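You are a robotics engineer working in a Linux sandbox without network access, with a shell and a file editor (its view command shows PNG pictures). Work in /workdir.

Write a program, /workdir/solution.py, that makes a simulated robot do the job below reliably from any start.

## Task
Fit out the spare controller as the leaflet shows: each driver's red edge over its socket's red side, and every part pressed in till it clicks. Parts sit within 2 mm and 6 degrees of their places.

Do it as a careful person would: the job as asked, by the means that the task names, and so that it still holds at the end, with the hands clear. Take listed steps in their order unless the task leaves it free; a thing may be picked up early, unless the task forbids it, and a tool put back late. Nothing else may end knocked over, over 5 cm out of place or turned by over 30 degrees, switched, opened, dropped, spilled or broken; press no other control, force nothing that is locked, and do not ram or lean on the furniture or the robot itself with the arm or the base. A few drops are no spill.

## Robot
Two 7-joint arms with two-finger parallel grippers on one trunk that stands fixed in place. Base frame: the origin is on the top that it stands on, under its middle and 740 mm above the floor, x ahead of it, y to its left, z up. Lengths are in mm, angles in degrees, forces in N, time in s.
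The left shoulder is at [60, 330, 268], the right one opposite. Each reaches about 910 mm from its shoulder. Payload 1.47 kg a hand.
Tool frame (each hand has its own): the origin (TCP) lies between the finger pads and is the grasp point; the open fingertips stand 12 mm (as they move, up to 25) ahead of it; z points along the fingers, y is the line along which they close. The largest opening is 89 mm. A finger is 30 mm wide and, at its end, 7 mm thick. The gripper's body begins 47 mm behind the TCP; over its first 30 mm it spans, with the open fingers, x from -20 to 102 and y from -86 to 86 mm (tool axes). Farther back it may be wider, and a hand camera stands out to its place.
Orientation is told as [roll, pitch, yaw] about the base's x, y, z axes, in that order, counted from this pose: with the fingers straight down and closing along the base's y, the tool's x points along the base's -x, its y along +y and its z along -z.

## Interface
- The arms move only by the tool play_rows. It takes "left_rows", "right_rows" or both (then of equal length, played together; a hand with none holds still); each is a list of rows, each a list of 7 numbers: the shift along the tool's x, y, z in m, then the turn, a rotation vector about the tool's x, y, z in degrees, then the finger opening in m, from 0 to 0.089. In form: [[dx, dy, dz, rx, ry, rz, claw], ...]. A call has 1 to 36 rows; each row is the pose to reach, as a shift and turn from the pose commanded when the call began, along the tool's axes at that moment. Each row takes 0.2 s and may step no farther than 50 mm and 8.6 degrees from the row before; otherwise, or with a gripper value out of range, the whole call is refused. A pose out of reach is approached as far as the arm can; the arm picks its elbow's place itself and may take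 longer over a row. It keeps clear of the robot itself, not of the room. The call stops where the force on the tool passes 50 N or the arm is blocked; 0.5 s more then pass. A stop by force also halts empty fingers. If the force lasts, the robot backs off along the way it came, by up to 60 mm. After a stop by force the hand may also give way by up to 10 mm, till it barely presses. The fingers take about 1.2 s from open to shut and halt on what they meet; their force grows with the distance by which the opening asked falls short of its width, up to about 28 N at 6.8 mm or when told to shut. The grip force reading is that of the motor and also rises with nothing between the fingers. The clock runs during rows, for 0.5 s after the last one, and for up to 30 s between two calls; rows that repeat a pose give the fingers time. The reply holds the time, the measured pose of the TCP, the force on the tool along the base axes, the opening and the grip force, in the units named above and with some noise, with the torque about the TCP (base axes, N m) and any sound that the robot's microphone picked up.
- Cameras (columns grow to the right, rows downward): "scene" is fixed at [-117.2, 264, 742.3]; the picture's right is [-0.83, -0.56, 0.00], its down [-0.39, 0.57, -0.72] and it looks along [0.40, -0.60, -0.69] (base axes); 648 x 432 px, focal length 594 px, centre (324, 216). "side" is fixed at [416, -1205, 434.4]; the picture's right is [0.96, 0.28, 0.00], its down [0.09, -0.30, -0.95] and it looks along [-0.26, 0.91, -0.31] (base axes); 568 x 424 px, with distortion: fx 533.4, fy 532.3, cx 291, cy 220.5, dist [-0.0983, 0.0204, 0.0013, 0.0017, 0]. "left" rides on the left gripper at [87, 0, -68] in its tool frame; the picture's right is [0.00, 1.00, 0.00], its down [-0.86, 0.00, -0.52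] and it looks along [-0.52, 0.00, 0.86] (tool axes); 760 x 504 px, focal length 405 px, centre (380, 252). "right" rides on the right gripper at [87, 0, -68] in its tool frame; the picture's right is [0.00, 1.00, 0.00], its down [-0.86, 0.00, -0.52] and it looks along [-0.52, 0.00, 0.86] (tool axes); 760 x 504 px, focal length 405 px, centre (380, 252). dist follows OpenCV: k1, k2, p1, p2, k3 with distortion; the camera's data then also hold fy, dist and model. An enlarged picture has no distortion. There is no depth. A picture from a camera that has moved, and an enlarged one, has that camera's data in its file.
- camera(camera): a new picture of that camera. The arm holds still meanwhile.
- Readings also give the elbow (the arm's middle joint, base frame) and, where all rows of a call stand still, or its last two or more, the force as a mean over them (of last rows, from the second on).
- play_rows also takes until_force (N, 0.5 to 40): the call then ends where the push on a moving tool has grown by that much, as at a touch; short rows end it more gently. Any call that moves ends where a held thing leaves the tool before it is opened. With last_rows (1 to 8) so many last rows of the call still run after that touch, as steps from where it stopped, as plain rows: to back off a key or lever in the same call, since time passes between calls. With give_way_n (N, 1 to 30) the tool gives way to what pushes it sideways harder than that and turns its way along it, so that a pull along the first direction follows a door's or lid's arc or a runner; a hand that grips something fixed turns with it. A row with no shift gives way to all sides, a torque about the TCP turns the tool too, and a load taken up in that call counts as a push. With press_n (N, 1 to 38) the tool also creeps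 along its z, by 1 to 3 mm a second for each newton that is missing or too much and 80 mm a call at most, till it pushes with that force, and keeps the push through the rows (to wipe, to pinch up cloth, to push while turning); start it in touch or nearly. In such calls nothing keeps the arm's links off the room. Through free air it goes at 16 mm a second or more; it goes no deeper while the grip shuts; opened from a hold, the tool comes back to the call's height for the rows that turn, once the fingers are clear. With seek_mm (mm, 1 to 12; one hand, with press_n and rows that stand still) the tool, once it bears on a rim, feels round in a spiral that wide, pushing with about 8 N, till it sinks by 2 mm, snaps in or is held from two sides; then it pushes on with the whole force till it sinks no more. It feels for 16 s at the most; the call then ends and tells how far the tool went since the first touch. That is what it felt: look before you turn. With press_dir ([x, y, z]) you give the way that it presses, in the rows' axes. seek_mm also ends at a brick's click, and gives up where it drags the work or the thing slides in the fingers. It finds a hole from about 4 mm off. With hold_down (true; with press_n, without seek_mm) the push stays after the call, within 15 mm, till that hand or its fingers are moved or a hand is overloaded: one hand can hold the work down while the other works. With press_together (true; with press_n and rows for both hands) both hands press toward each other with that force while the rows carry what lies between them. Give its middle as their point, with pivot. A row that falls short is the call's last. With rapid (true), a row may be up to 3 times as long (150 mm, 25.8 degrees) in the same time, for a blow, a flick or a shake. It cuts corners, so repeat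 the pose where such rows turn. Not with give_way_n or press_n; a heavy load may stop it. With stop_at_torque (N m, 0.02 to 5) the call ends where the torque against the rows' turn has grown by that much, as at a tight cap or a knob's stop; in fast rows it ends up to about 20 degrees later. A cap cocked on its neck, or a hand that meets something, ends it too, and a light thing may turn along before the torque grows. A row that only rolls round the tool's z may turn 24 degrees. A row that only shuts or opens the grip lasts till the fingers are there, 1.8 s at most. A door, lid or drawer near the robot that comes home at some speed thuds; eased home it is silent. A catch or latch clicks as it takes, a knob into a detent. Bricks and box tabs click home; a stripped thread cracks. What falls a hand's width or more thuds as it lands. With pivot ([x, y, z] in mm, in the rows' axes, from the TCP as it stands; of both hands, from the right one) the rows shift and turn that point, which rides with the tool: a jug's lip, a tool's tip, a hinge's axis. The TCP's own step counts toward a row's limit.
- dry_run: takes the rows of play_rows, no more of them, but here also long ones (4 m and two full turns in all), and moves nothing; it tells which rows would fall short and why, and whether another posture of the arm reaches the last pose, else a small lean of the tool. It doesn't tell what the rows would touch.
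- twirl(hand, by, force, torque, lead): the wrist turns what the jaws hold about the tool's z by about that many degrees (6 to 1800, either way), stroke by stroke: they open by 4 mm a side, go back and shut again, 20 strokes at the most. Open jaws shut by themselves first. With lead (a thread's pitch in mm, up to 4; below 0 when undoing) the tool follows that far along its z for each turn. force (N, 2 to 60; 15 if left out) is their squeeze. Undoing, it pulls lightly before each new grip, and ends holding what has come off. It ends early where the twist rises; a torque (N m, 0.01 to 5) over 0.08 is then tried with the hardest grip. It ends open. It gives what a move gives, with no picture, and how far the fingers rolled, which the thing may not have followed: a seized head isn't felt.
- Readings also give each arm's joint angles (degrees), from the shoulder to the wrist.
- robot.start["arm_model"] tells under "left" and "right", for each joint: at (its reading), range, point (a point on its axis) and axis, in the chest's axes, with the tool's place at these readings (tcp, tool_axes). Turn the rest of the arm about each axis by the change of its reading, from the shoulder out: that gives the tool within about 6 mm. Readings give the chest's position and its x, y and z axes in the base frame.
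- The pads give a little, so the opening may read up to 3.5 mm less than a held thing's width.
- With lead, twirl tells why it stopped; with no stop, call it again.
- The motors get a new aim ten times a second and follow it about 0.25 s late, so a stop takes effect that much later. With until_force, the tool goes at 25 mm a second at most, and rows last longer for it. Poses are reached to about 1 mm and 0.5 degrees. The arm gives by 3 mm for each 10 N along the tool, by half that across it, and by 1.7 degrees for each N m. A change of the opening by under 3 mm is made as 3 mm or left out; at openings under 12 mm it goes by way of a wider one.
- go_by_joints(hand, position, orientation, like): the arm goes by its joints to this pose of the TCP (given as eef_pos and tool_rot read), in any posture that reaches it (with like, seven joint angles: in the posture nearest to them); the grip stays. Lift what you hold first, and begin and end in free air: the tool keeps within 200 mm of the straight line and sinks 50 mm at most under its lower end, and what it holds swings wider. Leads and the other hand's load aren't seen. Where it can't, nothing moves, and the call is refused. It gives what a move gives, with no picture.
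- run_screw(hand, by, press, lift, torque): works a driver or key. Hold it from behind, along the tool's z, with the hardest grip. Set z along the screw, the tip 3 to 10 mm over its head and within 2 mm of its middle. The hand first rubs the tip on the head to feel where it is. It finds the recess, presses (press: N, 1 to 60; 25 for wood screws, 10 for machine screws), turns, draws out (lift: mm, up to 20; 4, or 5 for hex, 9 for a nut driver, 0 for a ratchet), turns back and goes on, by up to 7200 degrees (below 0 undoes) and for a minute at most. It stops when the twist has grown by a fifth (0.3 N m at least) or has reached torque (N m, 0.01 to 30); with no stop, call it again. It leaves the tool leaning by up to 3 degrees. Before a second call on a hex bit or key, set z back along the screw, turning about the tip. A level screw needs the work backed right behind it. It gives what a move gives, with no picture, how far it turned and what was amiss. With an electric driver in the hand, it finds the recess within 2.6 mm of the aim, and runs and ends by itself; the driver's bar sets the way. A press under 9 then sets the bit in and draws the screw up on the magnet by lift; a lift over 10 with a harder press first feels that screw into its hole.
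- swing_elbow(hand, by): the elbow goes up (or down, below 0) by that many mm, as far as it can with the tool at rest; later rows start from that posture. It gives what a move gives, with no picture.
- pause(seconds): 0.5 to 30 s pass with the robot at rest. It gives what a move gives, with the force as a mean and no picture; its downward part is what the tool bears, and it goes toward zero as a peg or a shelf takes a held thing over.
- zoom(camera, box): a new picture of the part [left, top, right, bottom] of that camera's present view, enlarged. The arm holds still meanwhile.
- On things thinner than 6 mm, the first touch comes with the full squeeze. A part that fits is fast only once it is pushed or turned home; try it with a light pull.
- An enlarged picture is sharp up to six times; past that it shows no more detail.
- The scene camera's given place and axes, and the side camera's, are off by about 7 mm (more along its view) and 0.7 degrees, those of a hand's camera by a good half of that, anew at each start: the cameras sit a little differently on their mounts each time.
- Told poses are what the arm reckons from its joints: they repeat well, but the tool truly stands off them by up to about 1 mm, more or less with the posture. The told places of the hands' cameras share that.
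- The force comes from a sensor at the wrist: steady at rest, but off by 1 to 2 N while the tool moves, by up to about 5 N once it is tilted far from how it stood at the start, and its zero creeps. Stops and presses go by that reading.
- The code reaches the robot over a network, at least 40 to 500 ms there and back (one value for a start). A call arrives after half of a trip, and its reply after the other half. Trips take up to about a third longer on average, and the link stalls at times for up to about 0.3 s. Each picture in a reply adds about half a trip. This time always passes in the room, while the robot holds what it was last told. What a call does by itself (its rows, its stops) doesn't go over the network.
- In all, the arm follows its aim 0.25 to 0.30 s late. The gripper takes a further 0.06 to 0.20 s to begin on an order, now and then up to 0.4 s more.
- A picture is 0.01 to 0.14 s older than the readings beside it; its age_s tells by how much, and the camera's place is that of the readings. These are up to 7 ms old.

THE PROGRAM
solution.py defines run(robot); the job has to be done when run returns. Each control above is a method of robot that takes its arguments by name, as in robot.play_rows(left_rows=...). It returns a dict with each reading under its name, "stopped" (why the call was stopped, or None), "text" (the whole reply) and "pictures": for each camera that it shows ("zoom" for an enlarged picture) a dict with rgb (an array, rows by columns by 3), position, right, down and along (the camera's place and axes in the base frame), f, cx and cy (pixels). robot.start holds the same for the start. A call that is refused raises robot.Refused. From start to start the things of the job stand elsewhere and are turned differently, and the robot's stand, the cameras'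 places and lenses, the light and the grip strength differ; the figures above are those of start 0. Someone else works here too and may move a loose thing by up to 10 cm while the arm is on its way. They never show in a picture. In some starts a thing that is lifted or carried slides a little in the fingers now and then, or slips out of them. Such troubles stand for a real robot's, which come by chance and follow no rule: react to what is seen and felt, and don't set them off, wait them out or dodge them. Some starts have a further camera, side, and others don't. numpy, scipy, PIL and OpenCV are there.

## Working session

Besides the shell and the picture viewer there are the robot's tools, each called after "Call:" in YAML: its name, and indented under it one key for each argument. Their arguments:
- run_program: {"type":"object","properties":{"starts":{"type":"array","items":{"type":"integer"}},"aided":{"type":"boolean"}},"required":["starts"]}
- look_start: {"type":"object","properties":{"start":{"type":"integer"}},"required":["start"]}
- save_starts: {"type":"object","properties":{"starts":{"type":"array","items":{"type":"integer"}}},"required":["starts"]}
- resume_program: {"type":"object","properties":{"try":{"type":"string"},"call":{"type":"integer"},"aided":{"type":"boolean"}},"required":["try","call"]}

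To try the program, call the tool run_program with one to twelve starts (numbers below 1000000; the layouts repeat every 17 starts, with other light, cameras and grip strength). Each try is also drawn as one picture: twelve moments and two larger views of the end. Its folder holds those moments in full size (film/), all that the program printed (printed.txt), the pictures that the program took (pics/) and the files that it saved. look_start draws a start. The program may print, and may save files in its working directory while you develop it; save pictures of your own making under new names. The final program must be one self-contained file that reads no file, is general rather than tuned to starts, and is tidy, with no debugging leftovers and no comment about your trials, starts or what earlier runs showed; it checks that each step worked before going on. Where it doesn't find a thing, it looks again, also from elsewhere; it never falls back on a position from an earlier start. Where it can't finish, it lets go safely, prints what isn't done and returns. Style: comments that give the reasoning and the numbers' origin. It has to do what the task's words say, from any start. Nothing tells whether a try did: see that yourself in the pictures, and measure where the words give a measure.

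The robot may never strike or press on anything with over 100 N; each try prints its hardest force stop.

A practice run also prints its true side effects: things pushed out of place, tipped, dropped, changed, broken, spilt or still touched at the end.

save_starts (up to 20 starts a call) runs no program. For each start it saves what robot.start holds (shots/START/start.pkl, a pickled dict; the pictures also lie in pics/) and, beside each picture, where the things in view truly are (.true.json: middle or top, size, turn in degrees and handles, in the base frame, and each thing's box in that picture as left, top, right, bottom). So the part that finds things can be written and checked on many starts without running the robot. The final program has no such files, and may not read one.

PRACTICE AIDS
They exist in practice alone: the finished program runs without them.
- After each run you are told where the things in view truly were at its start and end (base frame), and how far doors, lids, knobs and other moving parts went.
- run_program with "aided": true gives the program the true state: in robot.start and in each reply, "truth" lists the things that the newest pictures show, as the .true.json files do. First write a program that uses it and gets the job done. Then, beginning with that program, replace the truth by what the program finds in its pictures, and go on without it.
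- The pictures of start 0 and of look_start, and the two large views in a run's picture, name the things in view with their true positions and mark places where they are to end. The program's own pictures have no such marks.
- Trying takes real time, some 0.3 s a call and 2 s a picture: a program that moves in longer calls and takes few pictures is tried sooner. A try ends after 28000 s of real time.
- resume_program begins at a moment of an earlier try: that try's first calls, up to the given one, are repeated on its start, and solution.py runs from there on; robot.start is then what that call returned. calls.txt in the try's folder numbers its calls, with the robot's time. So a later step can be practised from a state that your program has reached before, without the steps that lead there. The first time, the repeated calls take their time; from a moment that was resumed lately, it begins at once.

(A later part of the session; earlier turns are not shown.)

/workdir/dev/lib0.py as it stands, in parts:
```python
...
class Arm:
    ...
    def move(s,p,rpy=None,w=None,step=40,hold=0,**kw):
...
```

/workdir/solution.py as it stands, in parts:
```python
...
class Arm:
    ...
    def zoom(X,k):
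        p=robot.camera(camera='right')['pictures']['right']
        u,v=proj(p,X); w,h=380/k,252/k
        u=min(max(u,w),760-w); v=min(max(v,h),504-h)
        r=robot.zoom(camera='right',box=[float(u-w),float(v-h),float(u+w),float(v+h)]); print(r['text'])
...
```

```bash
cd /workdir; cut -c1-130 runs/004_start0/printed.txt | grep -v '^160' | head -95; ls runs/004_start0/pics | grep png | tr '\n' ' '
cat > mont.py <<'E'
import sys,cv2,numpy as np
# usage: mont.py out cols scale files...
out,cols,sc=sys.argv[1],int(sys.argv[2]),float(sys.argv[3])
a=[cv2.imread(f) for f in sys.argv[4:]]
h,w=a[0].shape[:2]; w=int(w*sc);h=int(h*sc)
a=[cv2.resize(x,(w,h),interpolation=cv2.INTER_AREA) for x in a]
for x,f in zip(a,sys.argv[4:]): cv2.putText(x,'/'.join(f.split('/')[-3::2])[:-4],(3,12),0,0.4,(0,255,255),1)
while len(a)%cols:a.append(a[0]*0)
cv2.imwrite(out,np.vstack([np.hstack(a[i:i+cols]) for i in range(0,len(a),cols)]))
E
Z=(runs/004_start0/pics/*zoom.png); python3 mont.py pics/m1.png 2 1 ${Z[@]:0:6}; python3 mont.py pics/m2.png 2 1 ${Z[@]:6:8}
```

```text
[330.0, -560.4, 300.4] [0.0, -0.2, 0.0] [-72.3, -27.5, 25.7, 128.4, 12.0, 77.0, 128.1] [53.1, -234.1, 550.0]
[349.9, -380.4, 289.8] [-0.1, -45.0, 0.2] [-46.1, -84.5, 21.3, 171.6, 54.8, 60.8, 128.4] [-125.1, -110.0, 344.9]
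[299.2, -330.0, 200.0] [0.0, 0.0, 90.1] [-28.6, -52.9, 24.6, 159.2, 20.5, 72.1, 70.2] [-109.1, -212.9, 483.1]
[260.4, -330.3, 150.0] [-0.3, 0.0, 179.9] [-5.1, -57.7, 5.1, 172.2, 5.0, 65.5, -4.4] [-159.0, -305.9, 468.8]
[260.2, -319.9, 70.6] [-0.2, -0.1, 179.8] [-2.1, -44.0, 7.8, 180.9, 8.2, 43.2, -2.3] [-106.1, -317.2, 515.0]
2.00 times; it has an f, cx and cy of its own
5.00 times; it has an f, cx and cy of its own
5.00 times; it has an f, cx and cy of its own
5.00 times; it has an f, cx and cy of its own
4.00 times; it has an f, cx and cy of its own
[241.1, -129.7, 70.3] [0.0, 0.0, 179.8] [20.6, -24.7, 32.4, 167.5, 22.4, 35.8, 32.3] [-27.1, -333.0, 552.9]
5.00 times; it has an f, cx and cy of its own
[242.0, -159.8, 59.9] [0.0, 0.2, 89.9] [5.9, -31.6, 47.2, 170.5, 37.6, 38.7, 107.5] [-65.9, -304.0, 536.0]
5.00 times; it has an f, cx and cy of its own
[241.7, -130.0, 101.0] [0.1, 0.1, -179.7] [22.0, -31.3, 29.4, 165.6, 21.2, 44.4, 31.9] [-55.2, -348.9, 542.0]
[260.2, -460.0, 80.0] [-0.2, 0.2, -179.8] [-22.6, -33.3, -13.7, 173.3, -11.3, 39.8, -25.6] [-53.9, -295.9, 541.0]
5.00 times; it has an f, cx and cy of its own
[326.3, -486.9, 79.9] [0.1, 0.1, -179.8] [-17.4, -15.5, -14.1, 160.4, -6.8, 34.7, -25.7] [28.1, -333.0, 564.0]
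4.00 times; it has an f, cx and cy of its own
[299.9, -459.8, 80.1] [0.3, 0.1, -108.0] [-7.2, -25.3, -25.0, 166.9, -17.1, 37.3, -88.4] [-24.1, -342.0, 553.1]
4.00 times; it has an f, cx and cy of its own
5.00 times; it has an f, cx and cy of its own
[330.5, -396.1, 100.5] [0.2, 0.0, -180.0] [-11.9, -26.0, -2.0, 164.9, -1.6, 41.1, -12.5] [-19.9, -315.0, 554.0]
[390.6, -396.7, 100.2] [0.1, 0.0, -179.8] [-10.4, -12.8, -1.0, 154.0, -0.6, 38.8, -11.1] [45.8, -328.0, 565.3]
1.30 times; it has an f, cx and cy of its own
[391.3, -396.2, 100.2] [0.1, -0.2, 90.1] [-20.7, -12.7, 9.6, 153.7, 3.7, 39.0, 75.7] [50.1, -316.9, 565.1]
1.30 times; it has an f, cx and cy of its own
[330.2, -330.0, 100.1] [-0.2, 0.1, -180.0] [-1.9, -28.1, 2.1, 166.4, 1.8, 41.6, -1.5] [-31.0, -325.0, 551.1]
220 120 90 every row is in reach
220 120 135 every row is in reach
220 120 180 every row is in reach
220 120 225 every row is in reach
220 120 270 every row is in reach
220 80 90 every row is in reach
220 80 135 every row is in reach
220 80 180 every row is in reach
220 80 225 every row is in reach
220 80 270 every row is in reach
220 50 90 right hand would fall short: row 12 (row 12: joint 2, 4 at its end (1 is at the shoulder); short by 8.0 mm and 5.0 degre
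220 50 135 right hand would fall short: row 6 (row 6: joint 2, 4 at its end (1 is at the shoulder); short by 8.0 mm and 3.0 degree
220 50 180 right hand would fall short: row 4 (row 4: joint 2, 4 at its end (1 is at the shoulder); short by 8.0 mm and 0.0 degree
220 50 225 right hand would fall short: row 6 (row 6: joint 4 at its end (1 is at the shoulder); short by 14.0 mm and 5.0 degrees;
220 50 270 right hand would fall short: row 12 (row 12: joint 2, 4 at its end (1 is at the shoulder); short by 8.0 mm and 5.0 degr
220 25 90 right hand would fall short: row 11, 12 (row 11: joint 4 at its end (1 is at the shoulder); short by 5.0 mm and 3.0 degr
220 25 135 right hand would fall short: row 6 (row 6: joint 4 at its end (1 is at the shoulder); short by 18.0 mm and 6.0 degrees;
220 25 180 right hand would fall short: row 4 (row 4: joint 4 at its end (1 is at the shoulder); short by 18.0 mm and 0.0 degrees;
220 25 225 right hand would fall short: row 6 (row 6: joint 4 at its end (1 is at the shoulder); short by 18.0 mm and 6.0 degrees;
220 25 270 right hand would fall short: row 11, 12 (row 11: joint 4 at its end (1 is at the shoulder); short by 5.0 mm and 3.0 deg
200 120 90 right hand would fall short: row 11, 12 (row 11: the arm would meet the robot's body; short by 4.0 mm and 2.0 degrees; 
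200 120 135 every row is in reach
200 120 180 every row is in reach
200 120 225 every row is in reach
200 120 270 right hand would fall short: row 11, 12 (row 11: the arm would meet the robot's body; short by 4.0 mm and 3.0 degrees;
200 80 90 right hand would fall short: row 11, 12 (row 11: the arm would meet the robot's body; short by 7.0 mm and 5.0 degrees; n
200 80 135 right hand would fall short: row 6 (row 6: joint 2, 4 at its end (1 is at the shoulder); short by 12.0 mm and 4.0 degre
200 80 180 right hand would fall short: row 4 (row 4: joint 2, 4 at its end (1 is at the shoulder); short by 12.0 mm and 0.0 degre
200 80 225 right hand would fall short: row 6 (row 6: joint 2, 4 at its end (1 is at the shoulder); short by 12.0 mm and 4.0 degre
200 80 270 right hand would fall short: row 11, 12 (row 11: the arm would meet the robot's body; short by 6.0 mm and 4.0 degrees; 
200 50 90 right hand would fall short: row 11, 12 (row 11: joint 2, 4 at its end (1 is at the shoulder); short by 14.0 mm and 8.0 
200 50 135 right hand would fall short: row 6 (row 6: joint 2, 4 at its end (1 is at the shoulder); short by 26.0 mm and 8.0 degre
200 50 180 right hand would fall short: row 4 (row 4: joint 2, 4 at its end (1 is at the shoulder); short by 26.0 mm and 0.0 degre
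200 50 225 right hand would fall short: row 5, 6 (row 5: joint 4 at its end (1 is at the shoulder); short by 7.0 mm and 2.0 degree
200 50 270 right hand would fall short: row 11, 12 (row 11: joint 2, 4 at its end (1 is at the shoulder); short by 14.0 mm and 8.0
200 25 90 right hand would fall short: row 10, 11, 12 (row 10: joint 2, 4 at its end (1 is at the shoulder); short by 12.0 mm and 
200 25 135 right hand would fall short: row 5, 6 (row 5: joint 2, 4 at its end (1 is at the shoulder); short by 12.0 mm and 3.0 de
200 25 180 right hand would fall short: row 4 (row 4: joint 2, 4 at its end (1 is at the shoulder); short by 36.0 mm and 0.0 degre
200 25 225 right hand would fall short: row 5, 6 (row 5: joint 4 at its end (1 is at the shoulder); short by 19.0 mm and 6.0 degre
200 25 270 right hand would fall short: row 10, 11, 12 (row 10: joint 2, 4 at its end (1 is at the shoulder); short by 12.0 mm and
180 120 90 right hand would fall short: row 10, 11, 12 (row 10: the arm would meet the robot's body; short by 3.0 mm and 2.0 degre
180 120 135 every row is in reach
180 120 180 right hand would fall short: row 4 (row 4: the arm would meet the robot's body; short by 5.0 mm and 0.0 degrees; anoth
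180 120 225 every row is in reach
180 120 270 right hand would fall short: row 10, 11, 12 (row 10: the arm would meet the robot's body; short by 6.0 mm and 3.0 degr
180 80 90 right hand would fall short: row 10, 11, 12 (row 10: the arm would meet the robot's body; short by 8.0 mm and 5.0 degree
180 80 135 right hand would fall short: row 5, 6 (row 5: joint 2, 4 at its end (1 is at the shoulder); short by 6.0 mm and 2.0 deg
180 80 180 right hand would fall short: row 4 (row 4: joint 2, 4 at its end (1 is at the shoulder); short by 30.0 mm and 0.0 degre
180 80 225 right hand would fall short: row 5, 6 (row 5: joint 2, 4 at its end (1 is at the shoulder); short by 6.0 mm and 2.0 deg
180 80 270 right hand would fall short: row 10, 11, 12 (row 10: joint 2, 4 at its end (1 is at the shoulder); short by 7.0 mm and 
180 50 90 right hand would fall short: row 9, 10, 11, 12 (row 9: joint 2, 4 at its end (1 is at the shoulder); short by 5.0 mm and
180 50 135 right hand would fall short: row 5, 6 (row 5: joint 2, 4 at its end (1 is at the shoulder); short by 19.0 mm and 5.0 de
180 50 180 right hand would fall short: row 3, 4 (row 3: joint 2, 4 at its end (1 is at the shoulder); short by 6.0 mm and 0.0 deg
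180 50 225 right hand would fall short: row 5, 6 (row 5: joint 2, 4 at its end (1 is at the shoulder); short by 19.0 mm and 5.0 de
180 50 270 right hand would fall short: row 9, 10, 11, 12 (row 9: joint 2, 4 at its end (1 is at the shoulder); short by 5.0 mm an
180 25 90 right hand would fall short: row 9, 10, 11, 12 (row 9: joint 4 at its end (1 is at the shoulder); short by 14.0 mm and 8
180 25 135 right hand would fall short: row 5, 6 (row 5: joint 2, 4 at its end (1 is at the shoulder); short by 27.0 mm and 7.0 de
180 25 180 right hand would fall short: row 4, 5 (row 4: joint 2, 4 at its end (1 is at the shoulder); short by 22.0 mm and 0.0 de
180 25 225 right hand would fall short: row 4, 5, 6 (row 4: joint 4 at its end (1 is at the shoulder); short by 5.0 mm and 1.0 deg
180 25 270 right hand would fall short: row 9, 10, 11, 12 (row 9: joint 4 at its end (1 is at the shoulder); short by 14.0 mm and 
dict_keys(['stopped', 'text', 'right hand would fall short', 'pictures'])
000_left.png 000_right.png 000_scene.png 000_side.png 004_right.png 005_zoom.png 010_right.png 011_zoom.png 012_right.png 013_zoom.png 014_right.png 015_zoom.png 016_right.png 017_zoom.png 018_right.png 019_zoom.png 022_right.png 023_zoom.png 025_right.png 026_zoom.png 030_right.png 031_zoom.png 033_right.png 034_zoom.png 037_right.png 038_zoom.png 039_right.png 040_zoom.png 044_right.png 045_zoom.png 047_right.png 048_zoom.png 
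```

View /workdir/pics/m1.png

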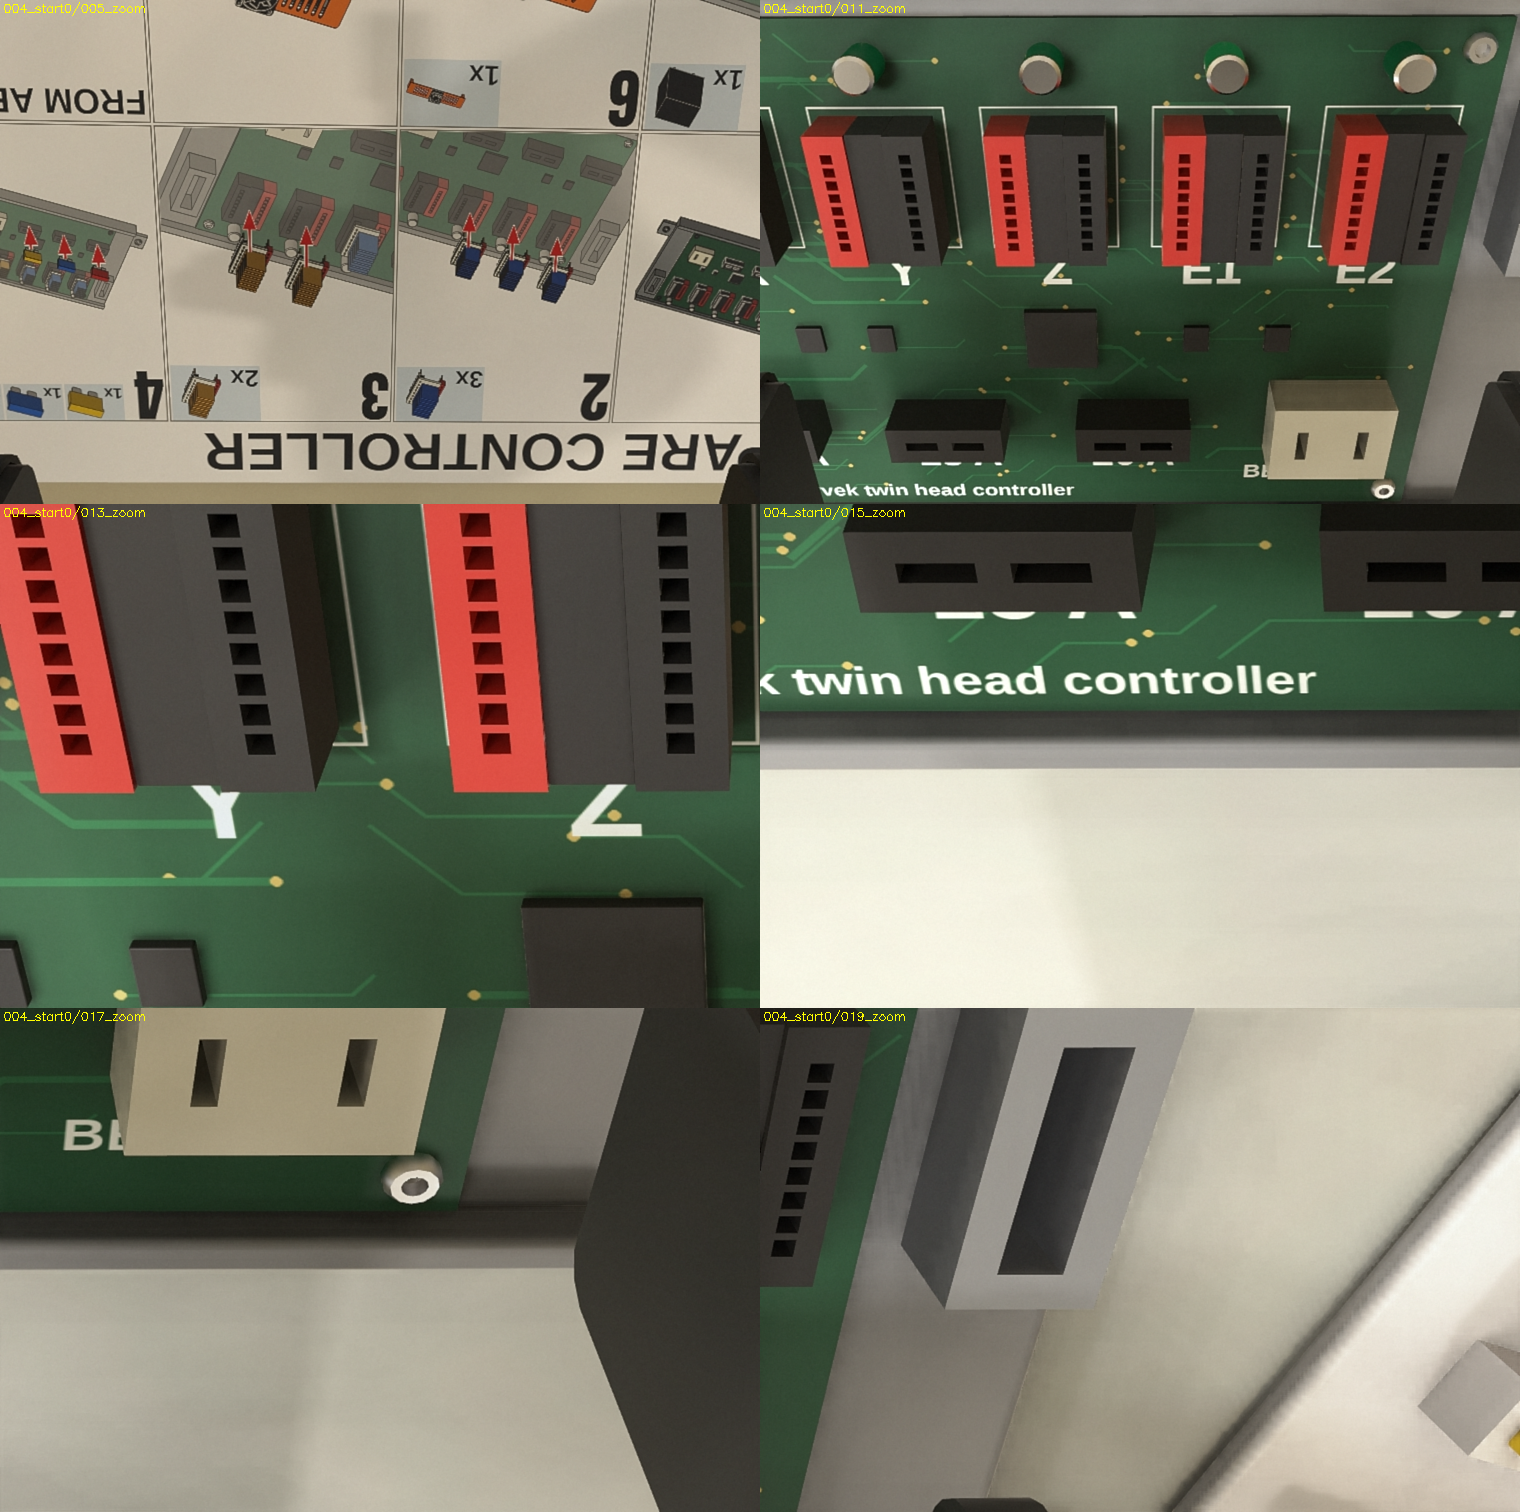

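View /workdir/pics/m2.png

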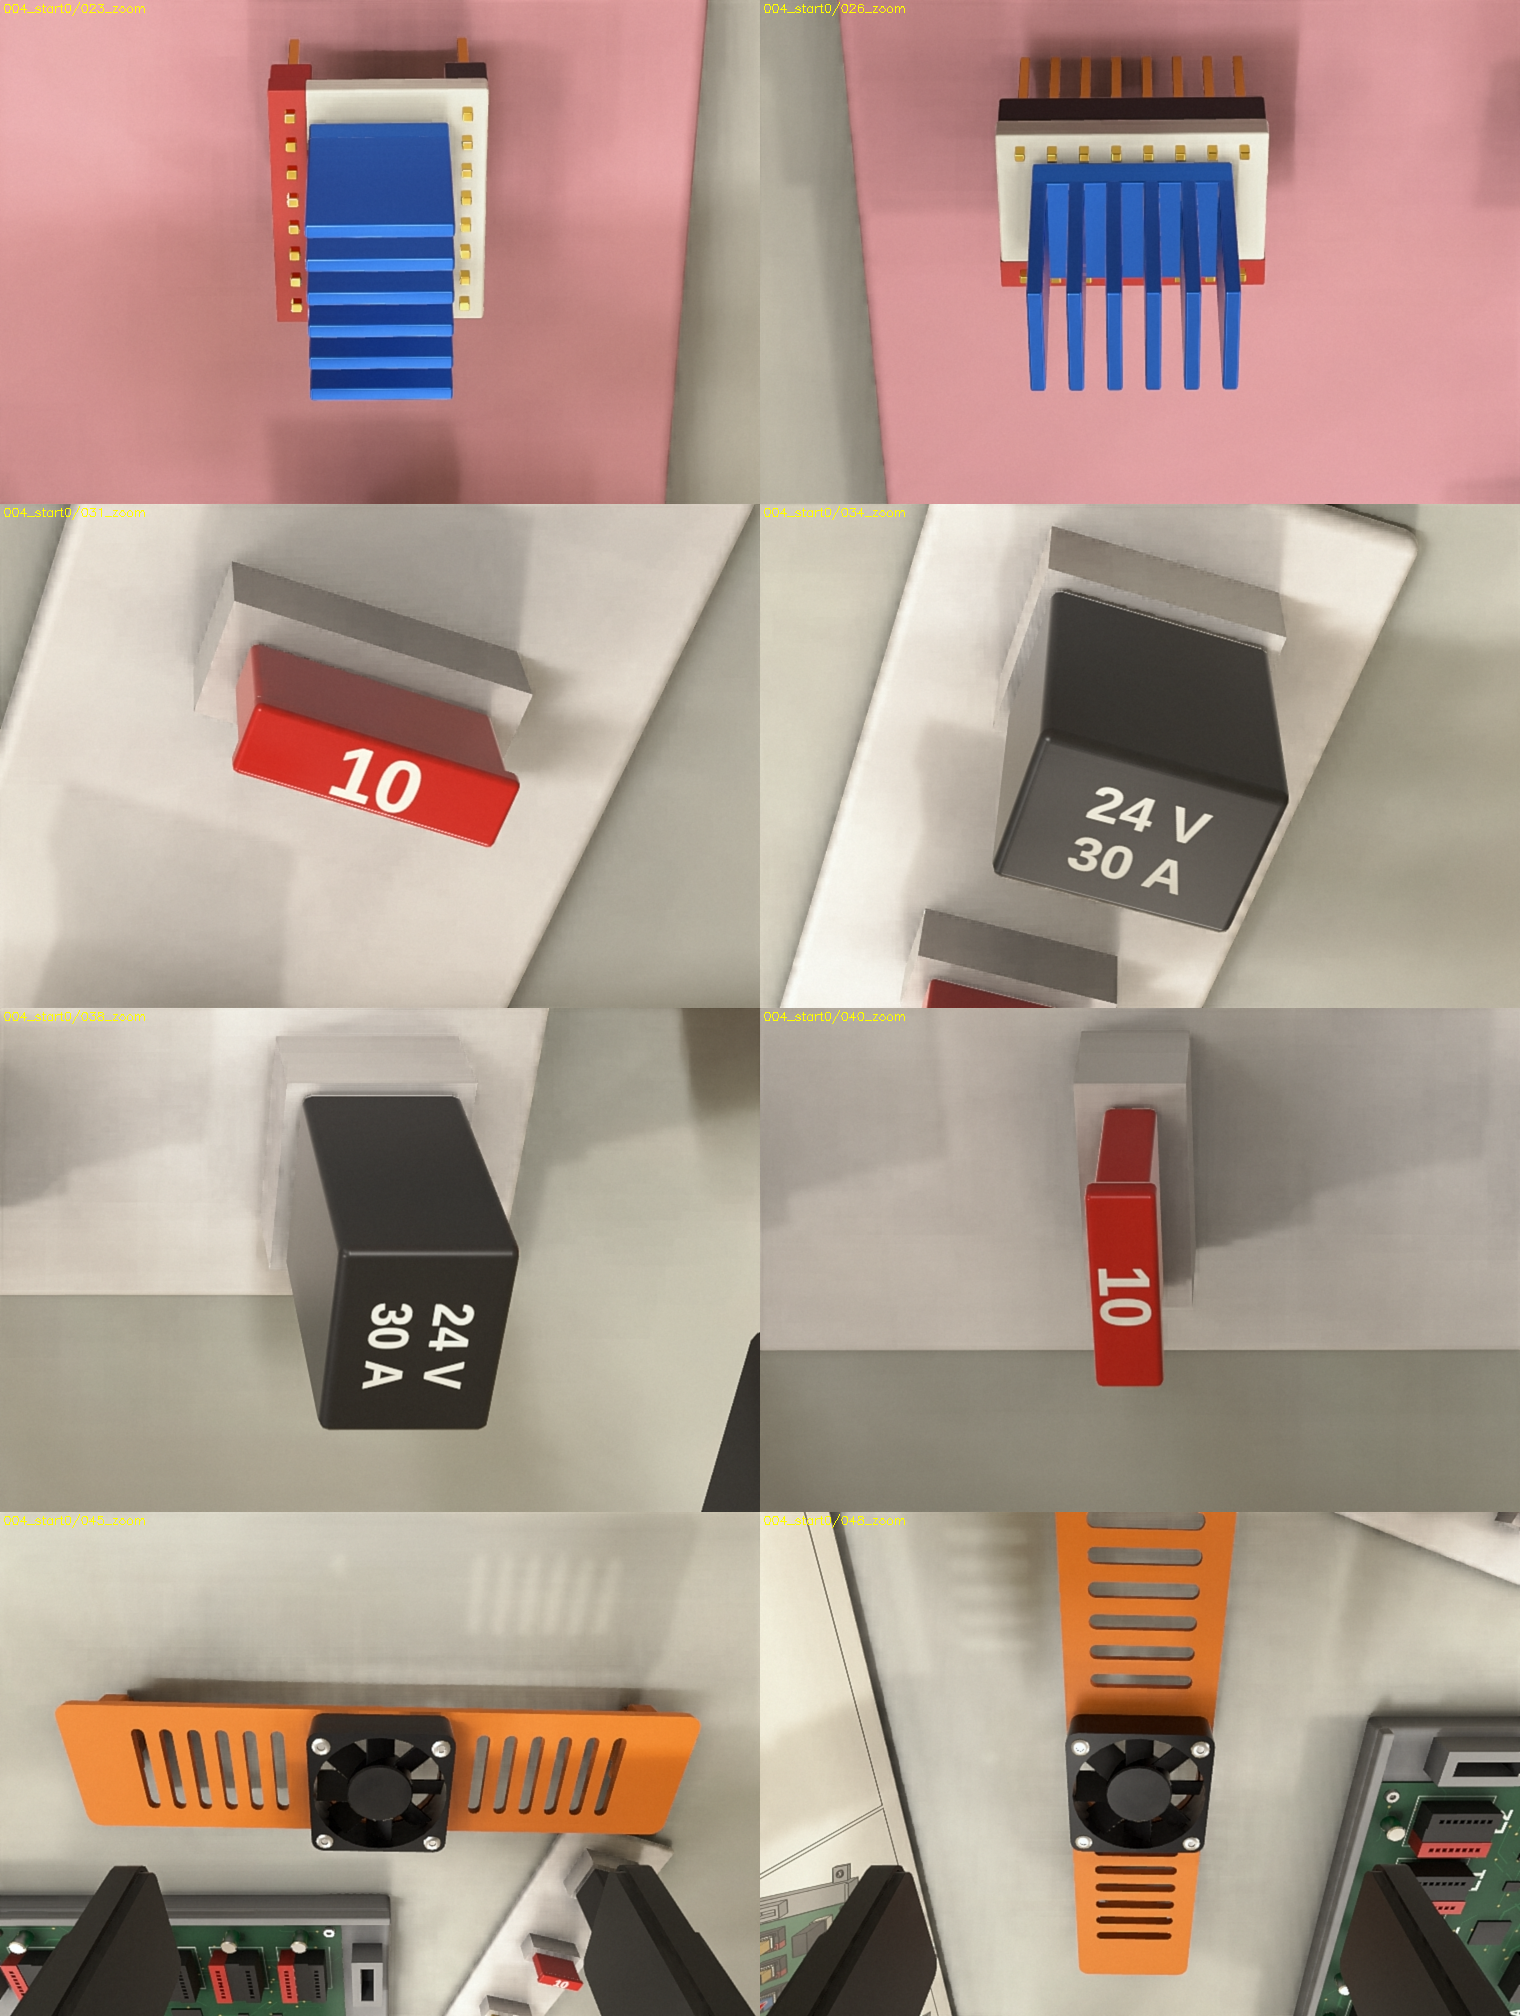

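```bash
cd /workdir
grep -E '^(220|200|180) (25|50) (90|180|225)' runs/004_start0/printed.txt | cut -c40-330; grep -h 'another' runs/004_start0/printed.txt | cut -c1-330 | head -3
```

```text
row 12 (row 12: joint 2, 4 at its end (1 is at the shoulder); short by 8.0 mm and 5.0 degrees; another posture of the arm reaches the last pose)
 row 4 (row 4: joint 2, 4 at its end (1 is at the shoulder); short by 8.0 mm and 0.0 degrees; another posture of the arm reaches the last pose)
 row 6 (row 6: joint 4 at its end (1 is at the shoulder); short by 14.0 mm and 5.0 degrees; another posture of the arm reaches the last pose)
row 11, 12 (row 11: joint 4 at its end (1 is at the shoulder); short by 5.0 mm and 3.0 degrees; no clear posture reaches the last pose from here; it does with the tool turned by [-11.0, 11.0, 0.0] degrees about the base axes)
 row 4 (row 4: joint 4 at its end (1 is at the shoulder); short by 18.0 mm and 0.0 degrees; another posture of the arm reaches the last pose)
 row 6 (row 6: joint 4 at its end (1 is at the shoulder); short by 18.0 mm and 6.0 degrees; another posture of the arm reaches the last pose)
row 11, 12 (row 11: joint 2, 4 at its end (1 is at the shoulder); short by 14.0 mm and 8.0 degrees; no clear posture reaches the last pose from here; it does with the tool turned by [-21.0, 21.0, 0.0] degrees about the base axes)
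 row 4 (row 4: joint 2, 4 at its end (1 is at the shoulder); short by 26.0 mm and 0.0 degrees; another posture of the arm reaches the last pose)
 row 5, 6 (row 5: joint 4 at its end (1 is at the shoulder); short by 7.0 mm and 2.0 degrees; another posture of the arm reaches the last pose)
row 10, 11, 12 (row 10: joint 2, 4 at its end (1 is at the shoulder); short by 12.0 mm and 7.0 degrees; no clear posture reaches the last pose from here; it does with the tool turned by [-21.0, 21.0, 0.0] degrees about the base axes)
 row 4 (row 4: joint 2, 4 at its end (1 is at the shoulder); short by 36.0 mm and 0.0 degrees; another posture of the arm reaches the last pose)
 row 5, 6 (row 5: joint 4 at its end (1 is at the shoulder); short by 19.0 mm and 6.0 degrees; another posture of the arm reaches the last pose)
row 9, 10, 11, 12 (row 9: joint 2, 4 at its end (1 is at the shoulder); short by 5.0 mm and 2.0 degrees; no clear posture reaches the last pose from here)
 row 3, 4 (row 3: joint 2, 4 at its end (1 is at the shoulder); short by 6.0 mm and 0.0 degrees; no clear posture reaches the last pose from here; it does with the tool turned by [-11.0, 11.0, 0.0] degrees about the base axes)
 row 5, 6 (row 5: joint 2, 4 at its end (1 is at the shoulder); short by 19.0 mm and 5.0 degrees; no clear posture reaches the last pose from here)
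row 9, 10, 11, 12 (row 9: joint 4 at its end (1 is at the shoulder); short by 14.0 mm and 8.0 degrees; no clear posture reaches the last pose from here)
 row 4, 5 (row 4: joint 2, 4 at its end (1 is at the shoulder); short by 22.0 mm and 0.0 degrees; no clear posture reaches the last pose from here; it does with the tool turned by [-11.0, 11.0, 0.0] degrees about the base axes)
 row 4, 5, 6 (row 4: joint 4 at its end (1 is at the shoulder); short by 5.0 mm and 1.0 degrees; no clear posture reaches the last pose from here)
220 50 90 right hand would fall short: row 12 (row 12: joint 2, 4 at its end (1 is at the shoulder); short by 8.0 mm and 5.0 degrees; another posture of the arm reaches the last pose)
220 50 135 right hand would fall short: row 6 (row 6: joint 2, 4 at its end (1 is at the shoulder); short by 8.0 mm and 3.0 degrees; another posture of the arm reaches the last pose)
220 50 180 right hand would fall short: row 4 (row 4: joint 2, 4 at its end (1 is at the shoulder); short by 8.0 mm and 0.0 degrees; another posture of the arm reaches the last pose)
```

```bash
cd /workdir; cat dev/lib0.py > solution.py; cat >> solution.py <<'E'
def run(robot):
    a=Arm(robot)
    def J(r): print(r['right_eef_pos'],r['right_tool_rot'],r['right_joint angles'],r['right_elbow'])
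    def pic(): robot.camera(camera='right')
    J(a.move([300,-560,280],[0,0,90]))
    J(a.move([350,-380,250],[0,0,180])); pic()
    J(a.move([320,-200,160])); pic()
    J(a.move([320,-570,160])); pic()
    J(a.move([320,-380,160])); pic()
    robot.zoom(camera='right',box=[190,40,570,292])
    J(a.move([300,-380,130],[0,0,225])); pic()
    robot.zoom(camera='right',box=[190,40,570,292])
    J(a.move([300,-380,130],[0,0,135])); pic()
    robot.zoom(camera='right',box=[190,40,570,292])
E
```

```text
(no output)
```

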